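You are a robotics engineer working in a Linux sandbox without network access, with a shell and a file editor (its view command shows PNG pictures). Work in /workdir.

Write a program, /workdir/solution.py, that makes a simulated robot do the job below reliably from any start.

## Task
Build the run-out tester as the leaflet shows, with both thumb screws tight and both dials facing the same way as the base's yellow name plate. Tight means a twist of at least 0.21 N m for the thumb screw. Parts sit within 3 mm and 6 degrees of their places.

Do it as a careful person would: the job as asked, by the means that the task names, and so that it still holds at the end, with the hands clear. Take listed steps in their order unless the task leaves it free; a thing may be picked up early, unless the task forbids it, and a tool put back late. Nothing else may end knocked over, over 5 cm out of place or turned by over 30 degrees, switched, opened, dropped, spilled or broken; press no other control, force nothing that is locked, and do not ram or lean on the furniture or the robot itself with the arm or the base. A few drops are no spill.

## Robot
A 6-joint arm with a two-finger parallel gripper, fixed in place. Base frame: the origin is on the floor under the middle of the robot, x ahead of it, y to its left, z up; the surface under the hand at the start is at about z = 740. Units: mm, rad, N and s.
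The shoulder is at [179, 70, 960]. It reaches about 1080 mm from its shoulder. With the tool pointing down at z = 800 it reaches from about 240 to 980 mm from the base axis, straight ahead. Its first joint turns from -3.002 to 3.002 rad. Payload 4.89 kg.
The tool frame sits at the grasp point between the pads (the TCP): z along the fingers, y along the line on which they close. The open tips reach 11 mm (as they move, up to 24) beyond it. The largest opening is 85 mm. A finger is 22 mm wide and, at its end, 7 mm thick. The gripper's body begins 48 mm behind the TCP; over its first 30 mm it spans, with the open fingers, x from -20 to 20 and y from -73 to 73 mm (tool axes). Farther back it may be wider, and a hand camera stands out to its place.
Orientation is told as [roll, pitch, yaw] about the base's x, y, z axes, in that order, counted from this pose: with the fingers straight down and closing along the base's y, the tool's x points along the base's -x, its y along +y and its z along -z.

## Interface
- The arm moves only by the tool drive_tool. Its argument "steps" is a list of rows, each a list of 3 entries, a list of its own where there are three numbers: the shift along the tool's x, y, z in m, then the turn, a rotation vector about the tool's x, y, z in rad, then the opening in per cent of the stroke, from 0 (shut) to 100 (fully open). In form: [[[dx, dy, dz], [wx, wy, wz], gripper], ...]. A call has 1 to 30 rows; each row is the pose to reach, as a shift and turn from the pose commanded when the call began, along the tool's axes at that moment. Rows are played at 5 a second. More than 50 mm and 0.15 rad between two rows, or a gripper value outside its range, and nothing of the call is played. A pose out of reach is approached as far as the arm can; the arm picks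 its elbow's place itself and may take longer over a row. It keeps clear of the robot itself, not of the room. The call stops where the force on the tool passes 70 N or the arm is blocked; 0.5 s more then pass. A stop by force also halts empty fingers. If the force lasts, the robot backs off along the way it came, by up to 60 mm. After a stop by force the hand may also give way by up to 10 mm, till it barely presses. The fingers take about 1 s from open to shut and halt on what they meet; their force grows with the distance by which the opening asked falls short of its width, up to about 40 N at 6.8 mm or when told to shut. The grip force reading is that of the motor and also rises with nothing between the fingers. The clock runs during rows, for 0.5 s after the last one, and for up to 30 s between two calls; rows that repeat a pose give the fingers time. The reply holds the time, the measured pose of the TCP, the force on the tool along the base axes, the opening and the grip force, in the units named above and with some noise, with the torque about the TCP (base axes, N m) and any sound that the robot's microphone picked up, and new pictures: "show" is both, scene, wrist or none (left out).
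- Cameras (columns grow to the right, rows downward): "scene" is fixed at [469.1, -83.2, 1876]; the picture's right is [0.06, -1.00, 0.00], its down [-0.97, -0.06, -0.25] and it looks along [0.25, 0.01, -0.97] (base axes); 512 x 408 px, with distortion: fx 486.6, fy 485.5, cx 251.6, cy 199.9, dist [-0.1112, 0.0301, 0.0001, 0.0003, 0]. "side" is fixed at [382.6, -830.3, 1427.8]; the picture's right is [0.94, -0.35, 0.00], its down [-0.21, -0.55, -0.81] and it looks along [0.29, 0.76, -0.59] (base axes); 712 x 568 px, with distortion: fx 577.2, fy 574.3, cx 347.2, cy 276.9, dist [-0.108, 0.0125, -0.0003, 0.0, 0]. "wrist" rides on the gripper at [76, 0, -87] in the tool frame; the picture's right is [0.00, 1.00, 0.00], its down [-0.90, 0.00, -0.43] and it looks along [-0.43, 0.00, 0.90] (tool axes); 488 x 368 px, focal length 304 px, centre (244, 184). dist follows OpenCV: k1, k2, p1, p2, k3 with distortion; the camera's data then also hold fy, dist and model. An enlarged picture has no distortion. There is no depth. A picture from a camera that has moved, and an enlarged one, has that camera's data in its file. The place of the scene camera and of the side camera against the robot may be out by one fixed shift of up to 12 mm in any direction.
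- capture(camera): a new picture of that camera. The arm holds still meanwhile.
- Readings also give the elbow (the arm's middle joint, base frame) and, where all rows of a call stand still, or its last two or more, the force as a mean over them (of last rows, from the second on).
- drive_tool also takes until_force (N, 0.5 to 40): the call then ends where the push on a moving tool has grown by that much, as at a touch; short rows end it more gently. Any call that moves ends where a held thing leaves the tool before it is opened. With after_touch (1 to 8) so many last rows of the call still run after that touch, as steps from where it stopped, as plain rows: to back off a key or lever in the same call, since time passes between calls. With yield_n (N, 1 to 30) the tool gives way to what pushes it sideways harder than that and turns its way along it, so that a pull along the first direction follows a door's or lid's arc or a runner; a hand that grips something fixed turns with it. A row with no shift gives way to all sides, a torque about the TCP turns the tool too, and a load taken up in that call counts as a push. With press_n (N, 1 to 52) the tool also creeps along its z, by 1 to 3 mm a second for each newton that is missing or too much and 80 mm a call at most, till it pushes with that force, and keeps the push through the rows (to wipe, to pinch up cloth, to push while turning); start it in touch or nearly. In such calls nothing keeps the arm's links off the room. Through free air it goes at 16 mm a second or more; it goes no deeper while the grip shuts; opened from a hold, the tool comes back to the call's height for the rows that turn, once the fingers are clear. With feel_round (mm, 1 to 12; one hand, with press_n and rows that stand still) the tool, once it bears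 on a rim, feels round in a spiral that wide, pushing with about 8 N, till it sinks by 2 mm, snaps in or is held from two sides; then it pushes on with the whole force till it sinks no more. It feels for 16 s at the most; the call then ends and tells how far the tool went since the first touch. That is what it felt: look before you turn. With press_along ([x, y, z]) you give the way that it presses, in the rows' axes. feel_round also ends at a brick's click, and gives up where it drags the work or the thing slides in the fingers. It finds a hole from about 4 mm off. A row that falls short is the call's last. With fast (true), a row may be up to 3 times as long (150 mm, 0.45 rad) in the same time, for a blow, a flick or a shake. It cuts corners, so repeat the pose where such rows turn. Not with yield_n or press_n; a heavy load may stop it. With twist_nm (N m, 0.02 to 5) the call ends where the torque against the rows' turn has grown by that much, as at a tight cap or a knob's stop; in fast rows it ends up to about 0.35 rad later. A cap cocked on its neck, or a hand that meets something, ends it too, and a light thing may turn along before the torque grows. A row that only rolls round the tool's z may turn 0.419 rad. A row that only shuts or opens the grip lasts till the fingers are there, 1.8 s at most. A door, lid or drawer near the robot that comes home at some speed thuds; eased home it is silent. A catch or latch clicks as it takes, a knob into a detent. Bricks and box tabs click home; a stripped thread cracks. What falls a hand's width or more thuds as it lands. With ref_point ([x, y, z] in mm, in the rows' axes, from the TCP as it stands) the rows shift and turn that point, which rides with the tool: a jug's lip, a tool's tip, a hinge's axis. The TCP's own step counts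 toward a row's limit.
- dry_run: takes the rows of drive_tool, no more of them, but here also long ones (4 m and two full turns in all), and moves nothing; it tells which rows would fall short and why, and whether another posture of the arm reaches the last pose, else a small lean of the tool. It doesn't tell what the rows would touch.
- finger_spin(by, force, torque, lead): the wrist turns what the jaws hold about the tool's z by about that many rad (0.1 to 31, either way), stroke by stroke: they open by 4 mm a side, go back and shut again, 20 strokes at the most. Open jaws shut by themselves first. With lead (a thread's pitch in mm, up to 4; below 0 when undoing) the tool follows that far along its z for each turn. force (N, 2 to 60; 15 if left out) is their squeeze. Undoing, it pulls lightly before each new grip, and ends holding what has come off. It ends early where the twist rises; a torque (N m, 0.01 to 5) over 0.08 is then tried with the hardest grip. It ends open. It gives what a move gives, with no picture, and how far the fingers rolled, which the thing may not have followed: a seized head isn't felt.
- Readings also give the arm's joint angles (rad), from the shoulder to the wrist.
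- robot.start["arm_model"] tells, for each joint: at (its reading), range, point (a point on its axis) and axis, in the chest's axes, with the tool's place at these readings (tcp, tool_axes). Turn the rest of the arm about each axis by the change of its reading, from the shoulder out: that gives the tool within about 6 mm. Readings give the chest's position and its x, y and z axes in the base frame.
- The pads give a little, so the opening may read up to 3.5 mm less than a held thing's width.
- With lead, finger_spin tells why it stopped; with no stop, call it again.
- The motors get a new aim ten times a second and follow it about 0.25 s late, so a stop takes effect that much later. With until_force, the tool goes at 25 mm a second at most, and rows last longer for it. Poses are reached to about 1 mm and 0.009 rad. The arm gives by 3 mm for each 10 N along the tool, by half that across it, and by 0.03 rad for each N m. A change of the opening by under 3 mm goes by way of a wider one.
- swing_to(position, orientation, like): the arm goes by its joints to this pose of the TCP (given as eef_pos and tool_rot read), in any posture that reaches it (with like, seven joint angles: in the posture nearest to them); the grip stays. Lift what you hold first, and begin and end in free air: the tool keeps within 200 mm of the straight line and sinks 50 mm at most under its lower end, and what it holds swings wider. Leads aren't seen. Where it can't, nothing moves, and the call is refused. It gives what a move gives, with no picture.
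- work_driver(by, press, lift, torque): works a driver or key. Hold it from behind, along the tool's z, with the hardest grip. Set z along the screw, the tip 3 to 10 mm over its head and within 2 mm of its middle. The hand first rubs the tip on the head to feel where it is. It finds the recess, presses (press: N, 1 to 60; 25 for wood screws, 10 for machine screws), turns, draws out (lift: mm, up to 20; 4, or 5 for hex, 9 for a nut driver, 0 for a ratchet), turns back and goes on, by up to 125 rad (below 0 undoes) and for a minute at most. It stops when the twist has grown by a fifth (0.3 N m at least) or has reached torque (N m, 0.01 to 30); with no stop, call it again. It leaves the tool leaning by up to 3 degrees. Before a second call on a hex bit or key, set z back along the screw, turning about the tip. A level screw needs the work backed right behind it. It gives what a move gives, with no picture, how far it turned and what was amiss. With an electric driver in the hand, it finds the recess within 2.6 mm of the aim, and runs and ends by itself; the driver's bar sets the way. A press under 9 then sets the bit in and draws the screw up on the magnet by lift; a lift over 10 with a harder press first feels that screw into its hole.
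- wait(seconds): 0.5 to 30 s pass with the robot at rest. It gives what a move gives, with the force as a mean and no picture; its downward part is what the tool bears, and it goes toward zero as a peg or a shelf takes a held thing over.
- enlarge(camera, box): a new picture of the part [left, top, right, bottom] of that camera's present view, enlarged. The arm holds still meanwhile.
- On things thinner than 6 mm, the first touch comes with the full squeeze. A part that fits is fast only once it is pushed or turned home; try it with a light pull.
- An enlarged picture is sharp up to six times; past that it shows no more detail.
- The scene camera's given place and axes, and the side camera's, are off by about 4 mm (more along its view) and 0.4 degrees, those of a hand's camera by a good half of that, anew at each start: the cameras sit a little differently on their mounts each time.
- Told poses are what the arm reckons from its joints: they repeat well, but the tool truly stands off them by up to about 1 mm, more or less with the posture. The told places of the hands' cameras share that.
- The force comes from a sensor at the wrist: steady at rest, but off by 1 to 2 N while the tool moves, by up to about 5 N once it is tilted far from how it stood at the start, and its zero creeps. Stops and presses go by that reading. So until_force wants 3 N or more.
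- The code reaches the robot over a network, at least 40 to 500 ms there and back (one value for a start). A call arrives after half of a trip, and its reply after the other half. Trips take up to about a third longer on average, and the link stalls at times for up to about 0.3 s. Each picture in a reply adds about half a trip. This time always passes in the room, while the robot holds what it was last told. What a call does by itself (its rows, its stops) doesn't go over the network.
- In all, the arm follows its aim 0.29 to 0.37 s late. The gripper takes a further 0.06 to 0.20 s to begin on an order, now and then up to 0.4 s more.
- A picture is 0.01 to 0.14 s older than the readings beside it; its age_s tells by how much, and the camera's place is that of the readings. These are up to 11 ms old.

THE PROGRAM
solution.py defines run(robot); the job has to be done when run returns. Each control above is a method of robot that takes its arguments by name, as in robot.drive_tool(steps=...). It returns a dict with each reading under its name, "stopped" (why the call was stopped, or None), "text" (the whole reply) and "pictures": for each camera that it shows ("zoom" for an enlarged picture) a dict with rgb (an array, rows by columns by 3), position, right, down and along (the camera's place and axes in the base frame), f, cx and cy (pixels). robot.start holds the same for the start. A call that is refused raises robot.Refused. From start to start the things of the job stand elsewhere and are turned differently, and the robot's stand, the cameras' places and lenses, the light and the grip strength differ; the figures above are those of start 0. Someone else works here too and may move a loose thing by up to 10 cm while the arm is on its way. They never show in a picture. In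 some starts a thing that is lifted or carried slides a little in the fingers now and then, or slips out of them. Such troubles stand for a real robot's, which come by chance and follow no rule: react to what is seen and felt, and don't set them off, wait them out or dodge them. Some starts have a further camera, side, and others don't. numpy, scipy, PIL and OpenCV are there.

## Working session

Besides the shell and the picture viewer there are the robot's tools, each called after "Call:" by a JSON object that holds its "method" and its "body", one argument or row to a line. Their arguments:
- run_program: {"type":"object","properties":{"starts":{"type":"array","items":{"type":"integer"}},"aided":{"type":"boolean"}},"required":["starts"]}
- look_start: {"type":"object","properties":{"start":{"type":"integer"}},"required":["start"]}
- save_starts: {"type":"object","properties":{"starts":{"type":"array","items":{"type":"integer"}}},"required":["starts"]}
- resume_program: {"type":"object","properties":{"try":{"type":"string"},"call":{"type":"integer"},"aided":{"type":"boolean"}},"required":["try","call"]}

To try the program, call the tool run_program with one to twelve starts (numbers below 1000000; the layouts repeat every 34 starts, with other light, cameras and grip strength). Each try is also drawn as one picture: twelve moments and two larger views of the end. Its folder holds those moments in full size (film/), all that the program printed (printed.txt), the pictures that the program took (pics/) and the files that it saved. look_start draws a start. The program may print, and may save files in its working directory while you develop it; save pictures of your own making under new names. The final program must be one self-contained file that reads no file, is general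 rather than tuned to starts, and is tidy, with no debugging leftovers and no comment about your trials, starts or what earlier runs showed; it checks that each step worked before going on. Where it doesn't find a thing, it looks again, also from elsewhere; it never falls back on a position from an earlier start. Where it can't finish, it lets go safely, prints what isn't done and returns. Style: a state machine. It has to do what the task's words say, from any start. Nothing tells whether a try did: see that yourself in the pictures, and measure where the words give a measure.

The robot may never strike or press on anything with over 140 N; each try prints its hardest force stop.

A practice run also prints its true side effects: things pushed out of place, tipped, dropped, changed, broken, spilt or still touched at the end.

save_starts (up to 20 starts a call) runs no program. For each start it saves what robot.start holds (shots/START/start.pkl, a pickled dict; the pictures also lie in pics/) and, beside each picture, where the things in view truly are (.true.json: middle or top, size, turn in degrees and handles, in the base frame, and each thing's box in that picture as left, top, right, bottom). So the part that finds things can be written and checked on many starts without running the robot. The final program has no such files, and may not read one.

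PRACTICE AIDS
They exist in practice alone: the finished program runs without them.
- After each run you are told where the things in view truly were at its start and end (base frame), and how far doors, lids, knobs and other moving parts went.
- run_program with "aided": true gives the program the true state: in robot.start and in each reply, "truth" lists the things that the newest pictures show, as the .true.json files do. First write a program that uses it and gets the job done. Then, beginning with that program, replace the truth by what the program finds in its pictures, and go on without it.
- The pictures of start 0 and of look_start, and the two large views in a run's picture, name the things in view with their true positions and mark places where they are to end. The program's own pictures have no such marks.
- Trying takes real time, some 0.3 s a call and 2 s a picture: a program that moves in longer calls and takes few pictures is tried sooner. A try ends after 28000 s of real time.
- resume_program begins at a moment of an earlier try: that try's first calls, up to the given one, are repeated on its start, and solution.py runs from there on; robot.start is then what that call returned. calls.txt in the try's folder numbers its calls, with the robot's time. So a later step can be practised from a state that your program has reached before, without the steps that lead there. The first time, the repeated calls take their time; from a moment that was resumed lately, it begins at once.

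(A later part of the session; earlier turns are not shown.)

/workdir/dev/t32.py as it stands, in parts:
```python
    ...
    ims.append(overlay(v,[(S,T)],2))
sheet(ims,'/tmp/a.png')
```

```bash
cd /workdir; cat src/f_plan.py
```

```text
# ---------------------------------------------------------------- choosing grasps and ways

STANDOFF = 55.0
MOST_TILT = 60 * DEG
LINK_RADIUS = 62.0
USUAL_MARGIN, LEAST_MARGIN = 2.2, 1.2


def on_axis(low, high):
    return spaced((0, 0, low), (0, 0, high), 1.0)


def on_face(a, b):
    return np.array(list(product(*(spaced(p, q, 2.5) for p, q in zip(a, b)))))


# Where a part can be gripped: the points between the pads, the line of closing, the width, and spots with their costs.
GRIPS = {
    DOWEL: [(on_axis(1.5, 30.5), EY, 12, {(0, 0, 26): 0, (0, 0, 29.5): 0.1})],
    BAR: [(on_axis(1, 175), EY, 12, {(0, 0, 88 + z): abs(z) / 25 for z in (0, -18, 18, -36, 36, -65, 65)})],
    STOP: [(on_axis(14, 57), EY, 16, {(0, 0, 49): 0, (0, 0, 35): 0.3})],
    PILLAR: [(on_axis(1.5, 64.5), EY, 26, {(0, 0, 54): 0, (0, 0, 38): 0.3})],
    COLLAR: [(on_axis(3.7, 12.3), EY, 26, {(0, 0, 9): 0, (0, 0, 6.5): 0.5, (0, 0, 4): 1})],
    BUSH: [(on_axis(11, 19.3), EY, 20, {(0, 0, 16): 0, (0, 0, 12): 1}), (on_axis(1, 11), EY, 14, {(0, 0, 5): 1, (0, 0, 2): 1})],
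    PIN: [(on_axis(34.5, 54), EY, 20, {(0, 0, 46): 0, (0, 0, 39): 0.5})],
    SCREW: [(on_axis(99.7, 111.3), EY, 29.6, {(0, 0, 105.5): 0}), (on_axis(20, 92), EY, 8, {(0, 0, 76): 1.5})],
    VEE: [(on_face((0, -12, 2), (0, 12, 24)), EX, 24, {(0, 0, 20): 0}),
          (on_face((-11, 0, 2), (11, 0, 33)), EY, 62, {(0, 0, 24): 0.5})],
    BRIDGE: [(on_face((-90, 0, 0.5), (90, 0, 11.5)), EY, 29.6, {(x, 0, 7): abs(x) / 15 for x in (0, -20, 20, -45, 45)})],
    DIAL: [(spaced((0, front, DIAL_CENTRE), (0, back, DIAL_CENTRE), 1.0), rot(a * DEG * EY) @ EX, width, {(0, y, DIAL_CENTRE): abs(a) / 100})
           for a in (0, -20, 20, -40, 40, -60, 60) for front, back, width, y in ((-8, 6, 50, -3), (-2, 7, 47, 3))],
}
for part in (DOWEL, STOP, PILLAR, COLLAR, BUSH, PIN):
    GRIPS[part].append((on_face(part.middle - [4, 4, 0], part.middle + [4, 4, 0]), EZ, part.high[2], {tuple(part.middle): 2}))


@lru_cache(None)
def grasps_of(shape):
    """The grasps of a part: the tool's poses in the part's frame, their widths and their costs."""
    spots = np.array(list(product((0, -3, 3, -6, 6, -8, 8), np.arange(2.5, 8, 0.5) if shape is DOWEL else (2.5, 4, 5.5, 7))))
    spots = np.vstack([spots, list(product((0, -3, 3, -6, 6), (9, 12)))])
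    poses, widths, costs = [], [], []
    for contact, closing, width, anchors in GRIPS[shape]:
        ideal = min(16, norm(np.ptp(contact, axis=0)))
        angles, start = ([0], EX) if closing is EZ else (np.arange(0, 360, 7.5), unit(closing * closing[2] - EZ))
        for (anchor, extra), sign, angle in product(anchors.items(), (1,) if shape.round else (1, -1), angles):
            y = sign * closing
            z = rot(angle * DEG * y) @ start
            R = np.c_[np.cross(y, z), y, z]
            local = (contact[norm(contact - anchor) < 30] - anchor) @ R
            for x, depth in spots:
                inside = np.minimum(11 - abs(local[:, 0] + x), depth - local[:, 2])
                length = norm(np.ptp(local[inside > 0.5], axis=0)) if inside.max() > 2.6 else 0
                if length >= min(4.5, 0.75 * ideal):
                    poses.append(pose(anchor - R @ [x, 0, tip_reach(width) - depth], R))
                    widths.append(width)
                    costs.append(extra + 3 * max(0, 1 - inside.max() / 8) + 3 * max(0, 1 - length / ideal)
                                 + 0.03 * abs(x) + 0.01 * abs(depth - 9))
    return np.array(poses), np.array(widths), np.array(costs)


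def blindness(grasps):
    """The cost of each grasp for hiding the part's foot behind the fingers or putting it out of the hand camera's view."""
    foot = -np.einsum("gji,gj->gi", grasps[:, :3, :3], grasps[:, :3, 3])
    angle = np.arctan2(76 - foot[:, 0], foot[:, 2] + 87) / DEG
    return np.clip((angle - 33) / 8, 0, 1) * np.clip(norm(foot) - 25, 0, None) / 12 + 0.2 * np.clip(3 - angle, 0, None)


def twins(shape, T):
    """The poses in which a part looks as it does in this one."""
    if shape.round:
        level = unit(np.cross(EZ, T[:3, 2])) if abs(T[2, 2]) < 0.9 else T[:3, 1]
        T = T @ turn(np.arctan2(-level @ T[:3, 0], level @ T[:3, 1]) * EZ)
    poses = [T @ turn(a * DEG * EZ) for a in range(0, 360, 10 if shape.round else 180 if shape in (VEE, BRIDGE) else 360)]
    if shape in (DOWEL, BAR):
        poses += [P @ pose(2 * shape.middle, UPTURNED) for P in poses]
    return np.array(poses)


def same_place(shape, A, B):
    return cKDTree(apply(A, shape.points)).query(apply(B, shape.points))[0].max() < 4


def box_distances(points, boxes):
    """For each point, the distance to the nearest box."""
    outside = np.maximum(np.maximum(boxes[:, None, 0] - points, points - boxes[:, None, 1]), 0)
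    return np.sqrt(np.einsum("ijk,ijk->ij", outside, outside).min(0))


def hand_distances(points, T, width):
    local = (points - T[:3, 3]) @ T[:3, :3]
    local[:, 1] = abs(local[:, 1])
    return box_distances(local, hand_boxes(width))


def hand_lowest(T, width, boxes=slice(None)):
    """The height of the hand's lowest corner, for one pose or many."""
    b = hand_boxes(width)[boxes]
    up = T[..., 2, :3] * np.where((T[..., 2, 1:2] > 0) & (EY > 0), -1, 1)
    return T[..., 2, 3] + (up @ b.mean(1).T - abs(up) @ (b[:, 1] - b[:, 0]).T / 2).min(-1)


class Room:
    """The things on the table as points from which the fingers keep a margin."""

    def __init__(self, linkage, things, margin=USUAL_MARGIN):
        self.linkage, self.things, self.margin = linkage, things, margin
        self.points = np.vstack([np.zeros((1, 3))] + [t.points for t in things])
        self.owners = np.concatenate([[0]] + [np.full(len(t.shape.points), i + 1) for i, t in enumerate(things)])
        self.coarse = np.unique(np.floor(self.points / 7), axis=0, return_index=True)[1]
        self.tree = cKDTree(self.points[self.coarse])

    def admits(self, poses, opening, part):
        """A quick test of many tool poses at a part: whether the fingers' edges keep out of the things beside it."""
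        edges = np.array([(x, side * y, high[2]) for (low, high), side in product(hand_boxes(opening)[:3], (-1, 1))
                          for x, y in product((low[0], 0, high[0]), (low[1], high[1]))])
        free, tree = np.ones(len(poses), bool), cKDTree(part.points)
        for thing in self.things:
            if norm(thing.middle - part.middle) < thing.shape.radius + part.shape.radius + 30 and \
                    np.isfinite(tree.query(thing.points[::3], distance_upper_bound=30)[0]).any():
                local = inv(thing.T) @ poses[free]
                points = edges @ local[:, :3, :3].transpose(0, 2, 1) + local[:, None, :3, 3]
                free[free] = ~thing.shape.inside(points, 0.7 * self.margin).any(1)
        return free

    def link_clearance(self, q, width):
        """How far the arm's links are from all things, and the arm from itself. The forearm needs extra room over the table."""
        (T, links), shoulder, side = self.linkage.chain(q), self.linkage.shoulder, SIDESTEP * plane_axes(q[0])[1]
        corners = np.array([shoulder - 160 * EZ, shoulder, shoulder + side, links[7] + side, links[7]])
        upper_arm = np.linspace(corners[:-1], corners[1:], 12).reshape(-1, 3)
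        things = min(self.tree.query(links)[0].min(), links[:12, 2].min() - TABLE_Z - 45, links[:, 2].min() - TABLE_Z)
        mast = norm(np.vstack([upper_arm, links])[:, :2] - MAST).min()
        return min(things - LINK_RADIUS, mast - 76, hand_distances(upper_arm, T, width).min() - 88)

    def clearance(self, q, width, held=None):
        """How far arm, hand and held thing (shape, pose in the tool) are from all things, and how high the lowest of them is."""
        T = self.linkage.chain(q)[0]
        near = self.tree.data[self.tree.query_ball_point(T[:3, 3], 230)]
        clear, low = hand_distances(near, T, width).min(initial=100), hand_lowest(T, width)
        if held:
            points = apply(T @ held[1], held[0].points[::7])
            clear, low = min(clear, self.tree.query(points)[0].min()), min(low, points[:, 2].min())
        return min(clear, self.link_clearance(q, width), low - TABLE_Z), low - TABLE_Z

    def raised(self, q, height):
        angle = height / max(norm((self.linkage.chain(q)[0][:3, 3] - self.linkage.shoulder)[:2]), 400)
        return np.clip(q - angle * np.array([0, 1, 0, 1, 0, 0]), JOINT_LOW, JOINT_HIGH)

    def rows(self, knots):
        """Postures along a way through these, a row apart, with a gentle start and end."""
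        fine = np.vstack([knots[:1]] + [spaced(a, b, 0.01)[1:] for a, b in zip(knots, knots[1:])] + [knots[-1:]])
        T = self.linkage.chain(fine)[0]
        turns = np.linalg.norm(np.diff(T[:, :3, :3], axis=0), axis=(1, 2)) / np.sqrt(2)
        way = np.r_[0, np.cumsum(np.maximum(norm(np.diff(T[:, :3, 3], axis=0)) / ROW_SHIFT, turns / ROW_TURN) + 1e-9)]
        speeds = np.minimum(1, 0.35 * np.minimum(*(np.arange(1, int(way[-1]) + 4)[::k] for k in (1, -1))))
        at = np.cumsum(speeds) / speeds.sum() * way[-1]
        return np.stack([np.interp(at, way, joint) for joint in fine.T], 1)

    def route(self, start, end, width, held=None):
        """Tool poses of a way between two postures that rises clear of everything, or None."""
        if not np.isfinite(end).all():
            return None
        ends = [(self.linkage.chain(q)[0][:3, 3], *self.clearance(q, width, held)) for q in (start, end)]
        best, best_poses = -np.inf, None
        for lifts in sorted(product((0, 70, 150, 260), repeat=2), key=sum):
            postures = self.rows([start, self.raised(start, lifts[0]), self.raised(end, lifts[1]), end])
            poses, slack = self.linkage.chain(postures)[0], 0
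            for q, T in zip(postures, poses):
                clear, low = self.clearance(q, width, held)
                wanted = np.min([(30, 100)] + [(c - 3 + 0.25 * d, h - 6 + 0.4 * d)
                                               for p, c, h in ends for d in [norm((T[:3, 3] - p)[:2])]], 0)
                slack = min(slack, clear - wanted[0], (low - wanted[1]) / 3)
                if clear < min(6, ends[0][1] - 1, ends[1][1] - 1) or slack < best:
                    slack = -np.inf
                    break
            if slack > best:
                best, best_poses = slack, poses
            if best >= 0:
                break
        return best_poses

    def viewpoint(self, target, distance, slant, mount, q, width, avoid):
        """A tool pose from which the camera sees a point at about that slant, and not along the directions to avoid."""
        sights = [-EZ] + [np.sin(s) * heading(a) - np.cos(s) * EZ
                          for s, a in product(np.arange(10, 51, 10) * DEG, np.arange(0, 360, 20) * DEG)]
        options = []
        for sight in sights:
            eye = target - distance * sight
            along = np.clip((self.tree.data - target) @ -sight, 25, distance)
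            hidden = np.clip(1 - norm(self.tree.data - target + along[:, None] * sight).min() / 22, 0, 1)
            cost = 3 * abs(angle_between(sight, -EZ) - slant) + 5 * hidden
            cost += sum(6 * max(0, 35 * DEG - angle_between(sight, other)) for other in avoid)
            poses = np.array([pose(eye, align(EZ, sight) @ rot(a * DEG * EZ)) @ inv(mount) for a in range(0, 360, 20)])
            options += [(cost + 0.2 * norm(p - q) + max(0, 0.9 + T[2, 2]), T, p) for T, p in zip(poses, self.linkage.joints(poses))
                        if np.isfinite(p[0]) and -T[2, 2] > np.cos(MOST_TILT)]
        return next((T for _, T, p in sorted(options, key=lambda o: o[0]) if self.clearance(p, width)[0] > 30), None)


@dataclass
class Stance:
    """The tool's pose and opening where it takes or leaves a part."""
    cost: float
    T: np.ndarray
    opening: float


class Site:
    """A part in a pose, and how well the hand can get at it there with each grasp.

    plays are the openings beyond the part's width, with their costs. The fingers must stay
    over the floor, and the hand must be able to rise by so much. misses are tool poses to keep
    away from, and aimed tells that the camera has to see the part's foot.
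    """

    def __init__(self, room, shape, T, plays, floor=TABLE_Z, rise=STANDOFF, misses=(), aimed=False):
        self.room, self.shape, self.T, self.plays, self.rise = room, shape, T, plays, rise
        self.grasps, self.widths, _ = grasps_of(shape)
        self.twins, self.stances, self.trials = twins(shape, T), {}, 0
        up = np.einsum("sj,gj->gs", self.twins[:, 2, :3], -self.grasps[:, :3, 2])
        g, s = np.nonzero(up > np.cos(MOST_TILT))
        poses = self.twins[s] @ self.grasps[g]
        over = np.zeros(len(g))
        for width in np.unique(self.widths):
            mine = self.widths[g] == width
            over[mine] = np.min([hand_lowest(poses[mine], w, slice(2)) - floor for w in (width, width + max(plays))]
                                + [hand_lowest(poses[mine], width, slice(2, None)) - TABLE_Z - 6], 0)
            over[mine] *= room.admits(poses[mine], width + min(plays), Thing(shape, T))
        g, s, poses, over = (a[over > 1.0] for a in (g, s, poses, over))
        q, above = room.linkage.joints(poses), room.linkage.joints(poses + pose(rise * EZ) - np.eye(4))
        cost = (1.5 * (np.arccos(np.minimum(up[g, s], 1)) / MOST_TILT) ** 2 + 0.6 * np.clip(3 - over, 0, None)
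                + 3 * np.clip(0.5 - np.minimum(q[:, 2], above[:, 2]), 0, None) + 0.04 * q[:, 5] ** 2 + 3 * abs(poses[:, 2, 1]))
        for miss in misses:
            cost += 3 * ((norm((poses - miss)[:, :3, 3]) < 12) & (abs(poses[:, :3, 1] @ miss[:3, 1]) > 0.93))
        cost += blindness(self.grasps)[g] if aimed else 0
        self.bounds = np.full(up.shape, np.inf)
        self.bounds[g, s] = np.nan_to_num(cost, nan=np.inf)
        self.least = self.bounds.min(1)
        far = norm(room.points - apply(T, shape.middle)) - shape.radius
        keep = far < 45
        keep[room.coarse] |= far[room.coarse] < 170
        self.points, self.owners = room.points[keep], room.owners[keep]
        self.starts = np.unique(self.owners, return_index=True)[1]
        self.allowance = np.clip((far[keep] - 30) / 10, 0, 4) + 3 * np.array([0] + [t.shape is LEAFLET for t in room.things])[self.owners]
        self.own = apply(T, shape.points)

    def crowding(self, T, opening):
        """The cost of the hand's nearness to other things on its way down to a pose."""
        self.trials += 1
        nearest = np.full(len(self.starts), np.inf)
        for rise in (0, 14, 34):
            above = shifted(T, rise * EZ)
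            if len(self.starts):
                nearest = np.minimum(nearest, np.minimum.reduceat(hand_distances(self.points, above, opening) - self.allowance, self.starts))
            if nearest.min(initial=9) < self.room.margin or hand_distances(self.own, above, opening).min() < 1.5:
                return np.inf
        if any(self.room.link_clearance(q, opening) < 6 for q in self.room.linkage.joints(np.array([T, shifted(T, self.rise * EZ)]))):
            return np.inf
        return 2 * (np.clip((8 - nearest) / 5.5, 0, None) ** 2).sum()

    def stance(self, g):
        """The best way to stand at the part with grasp number g."""
        if g not in self.stances:
            best = Stance(np.inf, None, 0)
            if hand_distances(self.shape.points, self.grasps[g], self.widths[g] + 1.2).min() > 0.2:
                for s, (play, extra) in product(np.argsort(self.bounds[g]), self.plays.items()):
                    if self.bounds[g, s] + extra < best.cost - 0.1:
                        T, opening = self.twins[s] @ self.grasps[g], min(self.widths[g] + play, STROKE)
                        best = min(best, Stance(self.bounds[g, s] + extra + self.crowding(T, opening), T, opening), key=lambda o: o.cost)
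            self.stances[g] = best
        return self.stances[g]


TAKING, LEAVING = {16: 0, 10: 0.5, 6: 1.5}, {10: 0, 6: 0.4}


@dataclass
class Move:
    """One grasp that takes a part from one site to another: aside, or into its seat, there turned by a twist."""
    cost: float
    grasp: int
    width: float
    take: Stance
    source: np.ndarray
    target: np.ndarray
    aside: bool = False
    twist: float = 0.0


def best_move(source, target, patience=4000):
    """The cheapest move between two sites that a bounded search finds, or None."""
    own = grasps_of(source.shape)[2]
    bounds, best = own + source.least + target.least, None
    limit = source.trials + target.trials + patience
    order = np.argsort(bounds + np.random.default_rng(0).exponential(0.25, len(bounds)) * (bounds > bounds.min() + 0.3))
    for g in order[np.isfinite(bounds[order])]:
        if source.trials + target.trials > limit:
            break
        if bounds[g] < (best.cost - 0.2 if best else np.inf) and np.isfinite(source.stance(g).cost):
            cost = own[g] + source.stance(g).cost + target.stance(g).cost
            if cost < (best.cost if best else np.inf):
                best = Move(cost, g, source.widths[g], source.stance(g), source.T, target.T)
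                limit = min(limit, source.trials + target.trials + patience // 4)
    return best


def staging_poses(room, table, shape, R, span=360):
    """For each turn of a part about the vertical, from this rotation on, its pose on the handiest spot with room round it."""
    grid = np.array([(x, y, TABLE_Z) for x, y in product(range(400, 900, 20), range(-560, 500, 20))])
    far = abs(norm((grid - room.linkage.shoulder)[:, :2]) - 560)
    rim = np.vstack([spaced(a, b, 10) for a, b in zip(table, np.roll(table, 1, 0))])
    taken = cKDTree(np.vstack([room.tree.data, rim])[:, :2])
    inside = np.array([cv2.pointPolygonTest(table[:, :2].astype(np.float32), p[:2], False) > 0 for p in grid])
    for angle in range(0, span, 30):
        T = resting(shape, rot(angle * DEG * EZ) @ R, (0, 0), TABLE_Z)
        footprint = np.unique(np.rint(apply(T, shape.points)[:, :2] / 20), axis=0) * 20
        space = taken.query(grid[:, None, :2] + footprint)[0].min(1) * inside
        best = np.argmin(np.clip(120 - space, 0, None) + 0.25 * far + 1000 * (space < 40))
        if space[best] >= 40:
            yield shifted(T, grid[best] * [1, 1, 0])


def staging_move(source, target, table):
    """The cheapest move to a free spot from which the target, if there is one, can be reached. Its cost is that of both.

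    Failing that, it is a move to a spot where the part is easier to handle. If the fingers
    leave no other way, they let go of it a little above the table.
    """
    room, shape, options = source.room, source.shape, []
    for drop, kind in product((0, 6), range(1 if shape in (SCREW, BAR, BRIDGE) else 2)):
        if options and drop:
            break
        for T in staging_poses(room, table, shape, *RESTS[shape][kind][:2]):
            move = best_move(source, Site(room, shape, shifted(T, drop * EZ), LEAVING), 300)
            if move and move.cost + 2 * kind < min((m.cost for m in options), default=np.inf) - 1.5:
                onward = target and best_move(Site(room, shape, T, LEAVING), target, 300)
                rest = onward.cost if onward else 15 + 3 * angle_between(T[:3, 2], EZ) if target else 0
                options.append(replace(move, aside=True, cost=move.cost + rest + 2 * kind + 1))
    return cheapest(options)


def cheapest(moves):
    return min(filter(None, moves), key=lambda m: m.cost, default=None)


def first_touches(points, way, box):
    """How far a box, given in the points' frame, goes along a way before it meets each of them."""
    crossings = (points[..., None, :] - box) / (way + 1e-9)
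    enter, leave = crossings.min(-2).max(-1), crossings.max(-2).min(-1)
    return np.where(enter < leave, enter, np.inf)


def pushing_poses(part, way):
    """Tool poses from which the shut fingertips are about to push a part that way, and their costs."""
    side, points = np.cross(EZ, way), part.points[part.shape.normals @ (way @ part.T[:3, :3]) < -0.2]
    centre, floor, tip = part.points.mean(0), part.points[:, 2].min(), tip_reach(0)
    span, points = max(7, abs((points - centre) @ side).max() - 8), points[::len(points) // 500 + 1]
    offsets, heights = np.array(list(product(spaced(-span, span, max(3.5, span / 4)), (2.5, 6, 9)))).T
    boxes, poses, costs = [np.array([low * (1, 0, 1) - high * EY, high]) for low, high in hand_boxes(0)[:2]], [], []
    for yaw, lean, tilt in product(np.arange(0, 360, 90) * DEG, np.arange(-45, 46, 15) * DEG, np.arange(-30, 31, 15) * DEG):
        R = rot(lean * side) @ rot(tilt * way) @ rot((azimuth(way) + yaw) * EZ) @ TOOL_DOWN
        at = centre - tip * R[:, 2] + np.outer(offsets, side)
        at[:, 2] = floor + heights - hand_lowest(pose(R=R), 0)
        grazes, hits = (np.minimum(*(first_touches((points - at[:, None]) @ R, way @ R, box + [[inset], [-inset]]) for box in boxes))
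                        for inset in (-0.5, 1.5))
        for p, offset, graze, hit, touch in zip(at, offsets, grazes.min(1), hits.min(1), points[grazes.argmin(1)]):
            if hit < graze + 8:
                poses.append(pose(p + (graze - 2) * way, R))
                costs.append(lean ** 2 + 2 * tilt ** 2 + abs(offset) / span + 0.12 * (touch[2] - floor))
    return np.array(poses), np.array(costs)


def best_push(room, part, table, misses):
    """The tool's poses before and after a push that gives a part more room or brings it within reach, or None."""
    points, shoulder, options = part.points[::5], room.linkage.shoulder, []
    fixed = Room(room.linkage, [t for t in room.things if t.built or t.shape not in GRIPS])

    def ease(shift):
        space = np.minimum(fixed.tree.query(points + shift)[0], room.tree.query(points + shift)[0] + 12)
        rim = cv2.pointPolygonTest(table[:, :2].astype(np.float32), (part.middle + shift)[:2], True)
        return np.minimum(space, 30).mean() - 0.4 * max(0, norm((part.middle + shift - shoulder)[:2]) - 880) - max(0, 50 - rim)

    for way in map(heading, np.arange(0, 360, 15) * DEG):
        free = next((s for s in range(2, 60, 2) if sunk_share(points + s * way, room.things, 0.5) > sunk_share(points, room.things, 0.5)), 60)
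        gain, distance = max((ease(s * way) - ease(0) - 0.05 * s, s) for s in range(0, free, 2))
        if gain > 1:
            poses, costs = pushing_poses(part, way)
            ends = poses + pose((distance + 4) * way) - np.eye(4)
            reached = [np.isfinite(room.linkage.joints(P)[:, 0]) for P in (poses, ends, poses + pose(30 * EZ) - np.eye(4))]
            good = np.all(reached, 0) & room.admits(poses, 0, part)
            options += [(cost - 3 * np.log(gain), T, end) for cost, T, end in zip(costs[good], poses[good], ends[good])]
    near = room.points[norm(room.points - part.middle) < part.shape.radius + 200]
    for _, T, end in sorted(options, key=lambda o: o[0])[:1500]:
        descent = [shifted(T, rise * EZ) for rise in (0, 14, 30)]
        if (all(gap(T, miss)[0] > 8 for miss in misses) and all(hand_distances(part.points, P, 0).min() > 1.5 for P in descent)
                and all(hand_distances(near, P, 0).min(initial=9) > room.margin for P in (*descent, between(T, end, 0.5), end))
                and room.link_clearance(room.linkage.joints(T), 0) > 6):
            return T, end
    return None
```

```bash
cd /workdir; show(){ awk -v a=$2 -v b=$3 '/^   #/{n=substr($1,2)+0; if(n>=a&&n<=b) print}' runs/$1/log.txt | cut -c1-250; echo; }; show 023_start54 408 413;  show 023_start54 389 394; show 023_start58 389 395; show 023_start55 381 387; show 023_start45 282 287; cat src/e_arm.py | sed -n 75,180p
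```

```text
   #408 drive 1  t1370 [505.8, -541.8, 813.4] F [0.0, -0.5, -0.9] w 36.50  
   #409 drive 10 {'until_force': 6} t1373 [505.7, -541.2, 778.3] F [0.4, -0.7, -0.3] w 36.50  
   #410 drive 1  t1375 [505.7, -541.2, 778.4] F [0.4, -0.7, -0.2] w 20.10  
   #411 drive 10  t1378 [505.5, -541.1, 832.5] F [0.5, -0.5, -1.1] w 0.00 stopped in row 10: the held thing left the tool; the commanded pose is now the measured one 
   #412 drive 18  t1383 [697.6, -130.8, 941.3] F [0.2, -0.5, -0.1] w 85.10  

   #389 drive 1  t1325 [776.6, -408.0, 813.2] F [0.3, -0.4, -0.8] w 36.10  
   #390 drive 10 {'until_force': 6} t1328 [776.5, -408.0, 777.6] F [0.5, -0.8, -0.8] w 36.10  
   #391 drive 1  t1330 [776.5, -408.0, 777.7] F [0.0, -0.7, -0.4] w 19.80  
   #392 drive 10  t1332 [776.5, -408.1, 832.8] F [0.2, -0.6, -1.3] w 19.80  
   #393 drive 16  t1337 [673.0, -31.3, 921.3] F [0.4, -0.3, -0.9] w 19.80  

   #389 drive 1  t1404 [458.3, -310.9, 813.2] F [0.0, 0.8, 0.2] w 36.40  
   #390 drive 10 {'until_force': 6} t1407 [458.9, -311.5, 777.6] F [-0.2, 0.4, 0.1] w 36.40  
   #391 drive 1  t1408 [458.9, -311.5, 777.8] F [-0.2, 0.6, 0.5] w 19.60  
   #392 drive 10  t1411 [458.9, -310.4, 832.9] F [0.1, 0.3, -0.8] w 19.60  
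   #393 drive 15  t1415 [585.0, -146.5, 912.6] F [0.0, 0.7, -0.2] w 0.00 stopped in row 9: the held thing left the tool; the commanded pose is now the measured one 
   #394 drive 10  t1418 [657.9, -37.0, 941.0] F [0.0, 0.7, -0.8] w 85.20  

   #381 drive 8  t1318 [800.8, -509.0, 833.9] F [-0.4, -0.1, 0.4] w 36.30  
   #383 drive 1  t1320 [801.0, -508.9, 812.7] F [0.1, -0.2, 0.3] w 36.30  
   #384 drive 10 {'until_force': 6} t1322 [800.5, -508.7, 778.3] F [-0.5, -0.1, 0.6] w 36.30  
   #385 drive 1  t1324 [800.5, -508.7, 778.3] F [-0.2, 0.0, 0.3] w 0.00  
   #386 drive 1  t1326 [800.5, -508.7, 778.3] F [-0.2, 0.1, 0.3] w 36.00  
   #387 drive 10  t1329 [800.7, -508.5, 832.6] F [-0.3, 0.3, 0.0] w 36.00  

   #282 drive 1  t822 [679.6, 150.5, 810.3] F [-0.1, -0.7, -1.0] w 40.90  
   #283 drive 10 {'until_force': 6} t825 [679.9, 150.8, 774.8] F [-0.1, -0.6, -0.3] w 40.90  
   #284 drive 1  t827 [679.9, 150.8, 774.8] F [0.3, -0.8, -0.2] w 0.00  
   #285 drive 1  t829 [679.9, 150.8, 774.8] F [-0.2, -1.1, -0.4] w 40.10  
   #286 drive 10  t832 [679.4, 150.7, 830.1] F [-0.4, -0.9, -1.1] w 40.10  
   #287 drive 11  t836 [706.6, 134.7, 872.3] F [-1.1, 0.5, 0.6] w 85.10  

                     [(-20, 0, -95), (20, 73, -48)], [(-38, 0, -160), (38, 40, -80)], [(-56, 0, -122), (0, 18, -81)],
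                     [(0, 0, -128), (70, 12, -100)], [(61, 0, -120), (101, 20, -79)]])


@lru_cache(64)
def hand_shape(width):
    """The fingers as a thing that hides others from the hand camera."""
    knuckle = [(-20, 8, -65), (20, width / 2 + 8, tip_reach(width) - 45)]
    boxes = np.vstack([hand_boxes(width)[:5], [knuckle]]) + [[-0.8, -0.3, 0], [0.8, 1, 0.8]]
    return Shape("hand", "black", [Block(high - low, step=20, at=pose([0, side * (low[1] + high[1]) / 2, low[2]]))
                                   for (low, high), side in product(boxes, (-1, 1))], spacing=20.0)


class Arm:
    """Moves the tool to poses in the base frame and keeps the latest readings."""

    def __init__(self, robot):
        self.robot, start = robot, robot.start
        self.linkage = Linkage(np.add(start["chest position"], start["arm_model"]["point"][0]))
        self.read(start)
        self.goal, self.opening, self.in_step = self.T, self.width, True
        self.lens = view_of(start["pictures"]["wrist"])
        self.mount = inv(self.T) @ self.lens.T

    def read(self, reply):
        self.T = pose(reply["eef_pos"], Rotation.from_euler("xyz", reply["tool_rot"]).as_matrix() @ TOOL_DOWN)
        self.q = np.delete(reply["joint angles"], 2)
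        self.width, self.force = reply["width"], np.array(reply["contact_force"])
        self.stopped = reply["stopped"]

    def drive(self, poses, rest=1, **options):
        """Plays poses as rows. Tells whether all were played."""
        poses = [*poses, *[poses[-1]] * rest]
        while poses:
            steps = [inv(self.goal) @ T for T in poses[:30]]
            count = max(1, np.argmax([norm(rotvec(s[:3, :3])) > 2.4 for s in steps] + [True]))
            rows = [[(s[:3, 3] / 1000).tolist(), rotvec(s[:3, :3]).tolist(), float(100 * self.opening / STROKE)]
                    for s in steps[:count]]
            reply = self.robot.drive_tool(steps=rows, **options)
            self.read(reply)
            fell_short = "out of reach" in reply["text"]
            way, self.goal, poses = unit((poses[-1] - self.goal)[:3, 3]), poses[count - 1], poses[count:]
            if self.stopped or fell_short:
                on_line = shifted(self.goal, way * dot(way, (self.T - self.goal)[:3, 3]))
                self.goal, self.in_step = on_line if "until_force" in options and not fell_short else self.T, False
                return False
        return True

    def settle(self):
        """Brings the pose that the rows count from in line with the readings; for use in free air."""
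        self.goal, self.in_step = between(self.goal, self.T, 0.5 if self.in_step else 1.0), True

    def line(self, T, step=25.0, **options):
        """Moves the tool straight to a pose."""
        distance, angle = gap(self.goal, T)
        count = int(max(distance / step, angle / ROW_TURN)) + 1
        return self.drive([between(self.goal, T, (i + 1) / count) for i in range(count)], **options)

    def rise(self, height):
        """Lifts the tool straight up, slowly at first."""
        heights = [h for h in (2, 5, 9, 15, 24, *range(36, int(height), 15)) if h < height] + [height]
        done = self.drive([shifted(self.goal, h * EZ) for h in heights], rest=2)
        self.settle()
        return done

    def press(self, force, **options):
        """Pushes straight down, and eases off again. Returns the tool's pose under the push."""
        self.drive([self.goal], rest=6, press_n=force, press_along=(-self.goal[2, :3]).tolist(), **options)
        pushed, self.in_step = self.T, False
        self.goal = shifted(self.T, -GIVE * self.force[2] * EZ)
        self.line(pushed, 2.0, rest=0)
        return pushed

    def grip(self, opening):
        if abs(opening - self.opening) > 0.5:
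            self.opening = float(np.clip(opening, 0, STROKE))
            self.drive([self.goal], rest=0)

    def spin(self, **options):
        """Turns what the jaws are round. Returns how far they rolled, and whether the twist asked for was reached."""
        reply = self.robot.finger_spin(**options)
        self.read(reply)
        self.goal, self.opening, self.in_step = self.T, self.width, False
        return abs(reply["fingers rolled"]), "rose to the torque asked for" in (self.stopped or "")

    def photo(self, points=None, margin=12.0):
        """A picture of the hand camera, enlarged round these points if any are given."""
        lens = View(self.lens.rgb, self.T @ self.mount, self.lens.f, self.lens.centre)
        size, corner = lens.size, np.zeros(2)
        if points is not None:
            uv, depth = lens.project(points)
            room = margin * lens.f / np.median(depth)
            low, high = np.clip(uv.min(0) - room, 0, size), np.clip(uv.max(0) + room, 0, size)
            size = lens.size * np.clip(((high - low) / lens.size).max(), 0.2, 1)
            corner = np.clip((low + high - size) / 2, 0, lens.size - size)
        if size[0] > 0.9 * lens.size[0]:
            picture = self.robot.capture(camera="wrist")["pictures"]["wrist"]
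        else:
            picture = self.robot.enlarge(camera="wrist", box=[int(c) for c in (*corner, *(corner + size))])["pictures"]["zoom"]
        hand = hand_shape(round(self.width + 1.5 * (self.opening < self.width - 3)))
        return View(picture["rgb"], lens.T, picture["f"], (picture["cx"], picture["cy"]), [(hand, self.T)])

    def scene_map(self):
        whole = self.robot.capture(camera="scene")["pictures"]["scene"]
        return stitch(whole, [view_of(self.robot.enlarge(camera="scene", box=box)["pictures"]["zoom"])
                              for box in tile_boxes(whole)])
```

```bash
cd /workdir/dev; cat > endsheet.py <<'E'
"""endsheet.py RUN... : the last wrist pictures / film frames of runs"""
import sys,glob,cv2,numpy as np
ims=[]
for r in sys.argv[1:]:
    f=cv2.imread(f'/workdir/runs/{r}/film.png'); ims.append((r,f))
print(ims[0][1].shape)
E
python3 endsheet.py 023_start54; ls ../runs/023_start54/pics | tail -4; python3 -c "
import cv2;print(cv2.imread('/workdir/runs/023_start54/film/'+sorted(__import__('os').listdir('/workdir/runs/023_start54/film'))[-1]).shape)"
```

```text
(1000, 1280, 3)
603_zoom.json
603_zoom.png
605_zoom.json
605_zoom.png
(400, 640, 3)
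```

View /workdir/runs/023_start54/film.png

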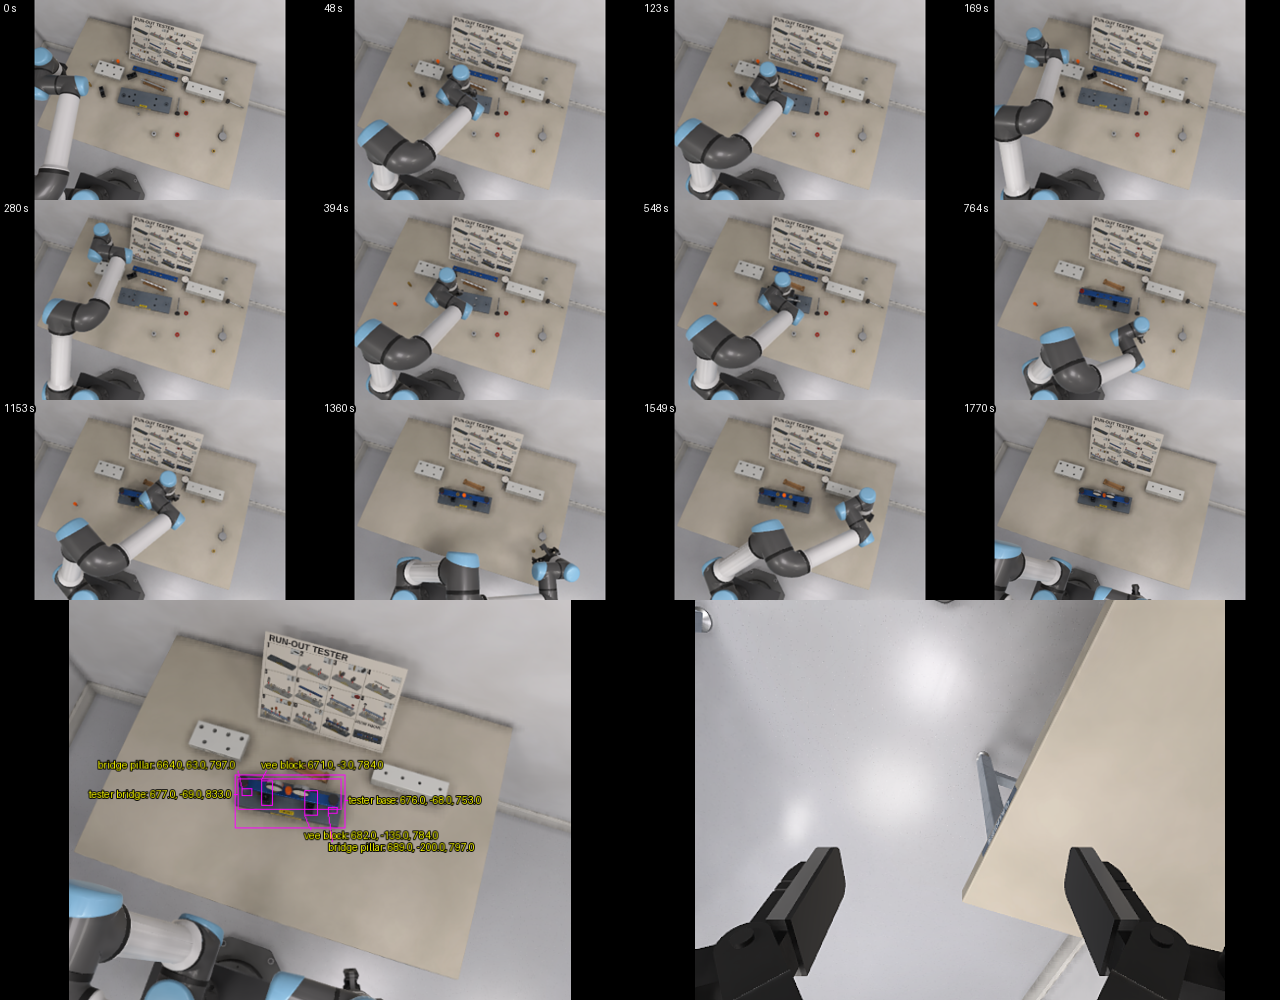

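```bash
cd /workdir/dev; cat > endsheet.py <<'E'
"""endsheet.py RUN... : the last four wrist pictures of runs, with an arrow for the base's front"""
import sys,glob,cv2,json,numpy as np,re
rows=[]
for r in sys.argv[1:]:
    fs=sorted(glob.glob(f'/workdir/runs/{r}/pics/*_zoom.png')+glob.glob(f'/workdir/runs/{r}/pics/*_wrist.png'),key=lambda f:int(f.split('/')[-1].split('_')[0]))[-4:]
    row=[cv2.resize(cv2.imread(f),(320,240),interpolation=cv2.INTER_AREA) for f in fs]
    cv2.putText(row[0],r,(4,16),0,0.55,(0,255,255),2); rows.append(np.hstack(row))
cv2.imwrite('/tmp/a.png',np.vstack(rows))
E
python3 endsheet.py 023_start45 023_start48 023_start51 023_start53 023_start54 023_start55 023_start58 && echo ok
```

```text
ok
```

View /tmp/a.png

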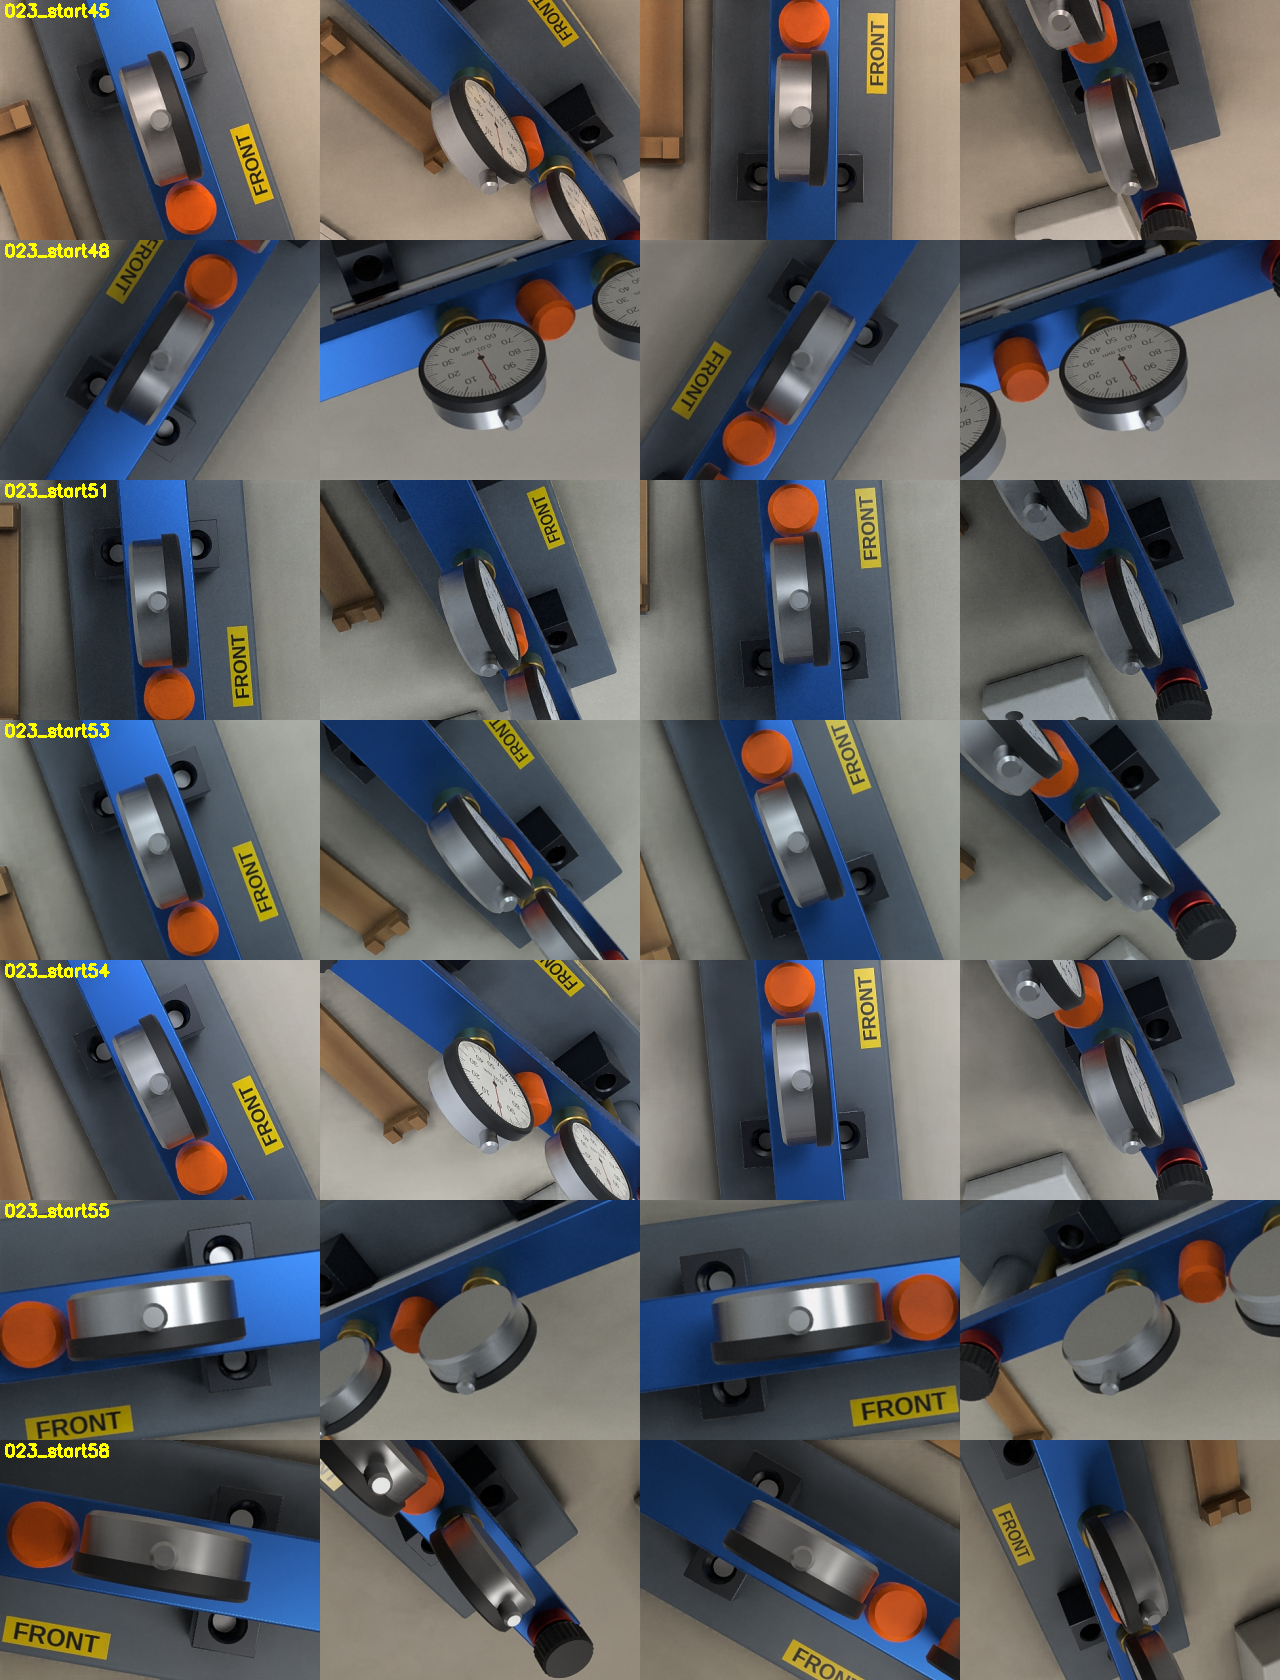

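```bash
cd /workdir; python3 dev/brief.py 023_start45 | head -22 | cut -c1-520
```

```text
##### 023_start45
survey 0:dowel  #0 r0 c0.64 SEA
look 0:dowel dowel #45 r358 l0.79 f0.78 l0.78 cost1.67 t0 p0.79(-0.5,-0.4) c0.63 c0.63 !!it slipped out PEE chk0.25 z768.7
survey 0:dowel  #60 r437 SEA
look 0:dowel dowel #96 r652 l0.29 f0.40 l0.29 two0.12 !!its pose is not clear
survey 0:dowel  #100 r672 SEA
look 0:dowel dowel #140 r830 l0.71 f0.75 l0.80 cost1.69 t0 p0.74(0.5,-0.3) c0.58 c0.57 hand0.70(0.2,-0.1,-0.1;-0.1) a0.42(0.1,0.3) INS z820.3 F(0.4,0.0,0.8) z820.0 F(0.8,-0.3,1.2) FEEL z809.8 F(0.2,-0.3,0.8) {stopped in row 7: it sank and bears again, or is held from two sides; the commanded pose is now the measured one ['the tool went since the first touch: [3.8, 4.4, -9.9]']} z809.8 F(0.5,0.0,0.7) FEEL z809.7 F(0.1,1.0,4.8) {['the tool went since the first touch: [0.0, 0.2, 0.0]']} z809.8 F(-0.1,-0.6,1.0) z809.6 
look 1:dowel dowel #180 r995 l0.73 f0.77 l0.73 cost1.65 t0 p0.74(0.3,-0.5) c0.55 c0.56 hand0.73(0.2,-0.1,-0.2;-0.1) a0.73(-0.2,0.2) INS z821.2 F(-0.6,-0.2,0.6) z821.2 F(-0.6,0.1,0.8) FEEL z809.7 F(-0.5,-0.7,0.9) {stopped in row 7: it sank and bears again, or is held from two sides; the commanded pose is now the measured one ['the tool went since the first touch: [-7.5, -4.1, -11.1} z809.7 F(-0.8,-0.5,-0.1) FEEL z809.6 F(0.5,2.5,7.9) {['the tool went since the first touch: [0.3, -0.4, -0.2]']} z809.5 F(-0.2,-0.2,0.5
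look 2:dowel dowel #215 r1125 l0.68 f0.74 l0.79 cost1.65 t0 p0.72(0.3,-0.3) c0.61 c0.61 hand0.73(0.3,-0.1,0.0;0.0) a0.64(0.1,0.2) INS z814.7 F(0.0,-0.5,0.1) z796.0 F(-0.1,-0.7,0.3) z795.8 F(-3.9,0.4,15.2) chk0.74 z769.6
sweep 3:dowel  #234 r1185 chk0.21 z767.2
look 3:dowel dowel #240 r1198 l0.06 f0.49 l0.40 two0.44 cost15.55 t0 ASIDE p0.65(-0.0,-0.5) hand0.58(-0.1,0.0,0.2;-0.0) PUT
look 3:dowel dowel #257 r1248 l0.64 f0.66 l0.64 cost9.17 t60 p0.73(0.1,-0.7) c0.62 c0.62 hand0.65(0.1,0.3,0.3;-0.1) a0.64(-0.5,0.1) INS z815.7 F(0.1,-2.7,-2.1) z796.5 F(0.0,-2.4,-1.7) z796.0 F(-2.4,-0.6,15.5) chk0.72 z769.4
look 4:vee block vee block #277 r1310 l0.83 f0.65 l0.83 cost0.00 t0 p0.75(-0.1,0.1) !!the grip failed
look 4:vee block vee block #286 r1329 l0.00 f0.75 l0.70 cost0.00 t0 p0.75(-0.1,-0.1) c0.61 c0.62 hand0.70(-0.3,0.0,0.2;-0.1) a0.71(0.1,0.1) INS z825.3 F(-0.4,-0.3,-2.9) z802.3 F(0.0,-0.7,-3.0) z802.2 F(-4.1,-0.3,10.8) chk0.67 z784.0
look 5:vee block vee block #305 r1377 l0.72 f0.69 l0.72 cost0.02 t0 p0.70(-0.3,-0.1) c0.59 c0.59 hand0.73(-0.1,-0.0,0.3;-0.3) a0.73(0.3,0.1) INS z825.2 F(-0.2,-0.4,-3.3) z801.9 F(-0.8,-0.9,-3.4) z801.8 F(-4.3,1.8,11.8) chk0.67 z784.3
look 6:end stop end stop #325 r1439 l0.68 f0.75 l0.69 cost0.08 t0 p0.73(0.3,0.2) c0.61 c0.62 hand0.64(0.2,-0.0,0.3;-0.1) a0.52(0.3,0.2) INS z837.4 F(-0.4,-1.0,-1.7) z818.2 F(-0.6,-0.2,-0.4) z818.2 F(-3.8,-0.5,14.2) chk0.81 z782.9
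look 7:test bar test bar #344 r1499 l0.58 f0.69 l0.59 cost2.28 t0 p0.57(0.8,-0.5) c0.42 c0.44 hand0.64(0.2,-0.2,0.8;-1.6) a0.49(-0.2,-0.2) INS z844.0 F(0.6,-0.2,-2.2) z819.9 F(0.9,-1.4,-0.7) z819.5 F(-3.1,0.2,14.9) SLI chk0.49 z799.5
look 8:pillar pillar #371 r1593 l0.67 f0.75 l0.66 cost0.02 t0 p0.71(-0.2,-0.6) c0.64 c0.64 hand0.71(-0.1,-0.1,0.4;0.4) a0.54(-0.0,0.0) INS z841.5 F(0.2,-1.2,-1.1) z830.2 F(0.2,-1.0,-0.5) z830.2 F(-3.5,-0.9,14.8) chk0.72 z798.8
look 9:pillar pillar #390 r1644 l0.64 f0.72 l0.63 cost0.00 t0 p0.73(-0.1,-0.5) c0.59 c0.60 hand0.72(-0.1,-0.1,0.4;0.3) a0.48(0.2,0.0) INS z841.5 F(-0.5,-1.2,-2.0) z830.5 F(-0.2,-0.5,-0.7) z830.4 F(-3.6,1.2,13.8) chk0.68 z798.0
look 10:bridge bridge #409 r1689 l0.74 f0.73 l0.74 cost0.19 t0 p0.68(0.5,-0.8) c0.51 c0.51 hand0.65(0.2,-0.1,-0.0;0.1) a0.51(-0.1,0.0) INS z866.2 F(0.2,-1.4,-3.4) z853.8 F(-0.5,-1.0,-2.9) z853.8 F(-3.6,-0.1,12.1) chk0.60 z833.2
look 11:collar collar #428 r1746 l0.60 f0.78 l0.60 cost2.59 t0 p0.78(-0.0,-0.1) c0.52 c0.52 hand0.74(-0.1,-0.1,0.1;-0.9) a0.63(0.2,0.1) INS z871.6 F(-0.3,-1.7,-0.6) z864.2 F(-0.3,-0.6,0.3) z864.1 F(-3.6,-0.5,14.9) chk0.75 z841.3
look 12:collar collar #447 r1826 l0.64 f0.80 l0.63 cost2.54 t0 p0.77(-0.1,-0.3) c0.56 c0.57 hand0.75(-0.1,-0.1,-0.0;-0.8) a0.68(0.9,-0.0) INS z872.5 F(-0.2,-1.1,-0.2) z864.4 F(-0.2,-1.4,-0.2) z864.4 F(-4.2,0.2,16.1) chk0.77 z841.0
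```

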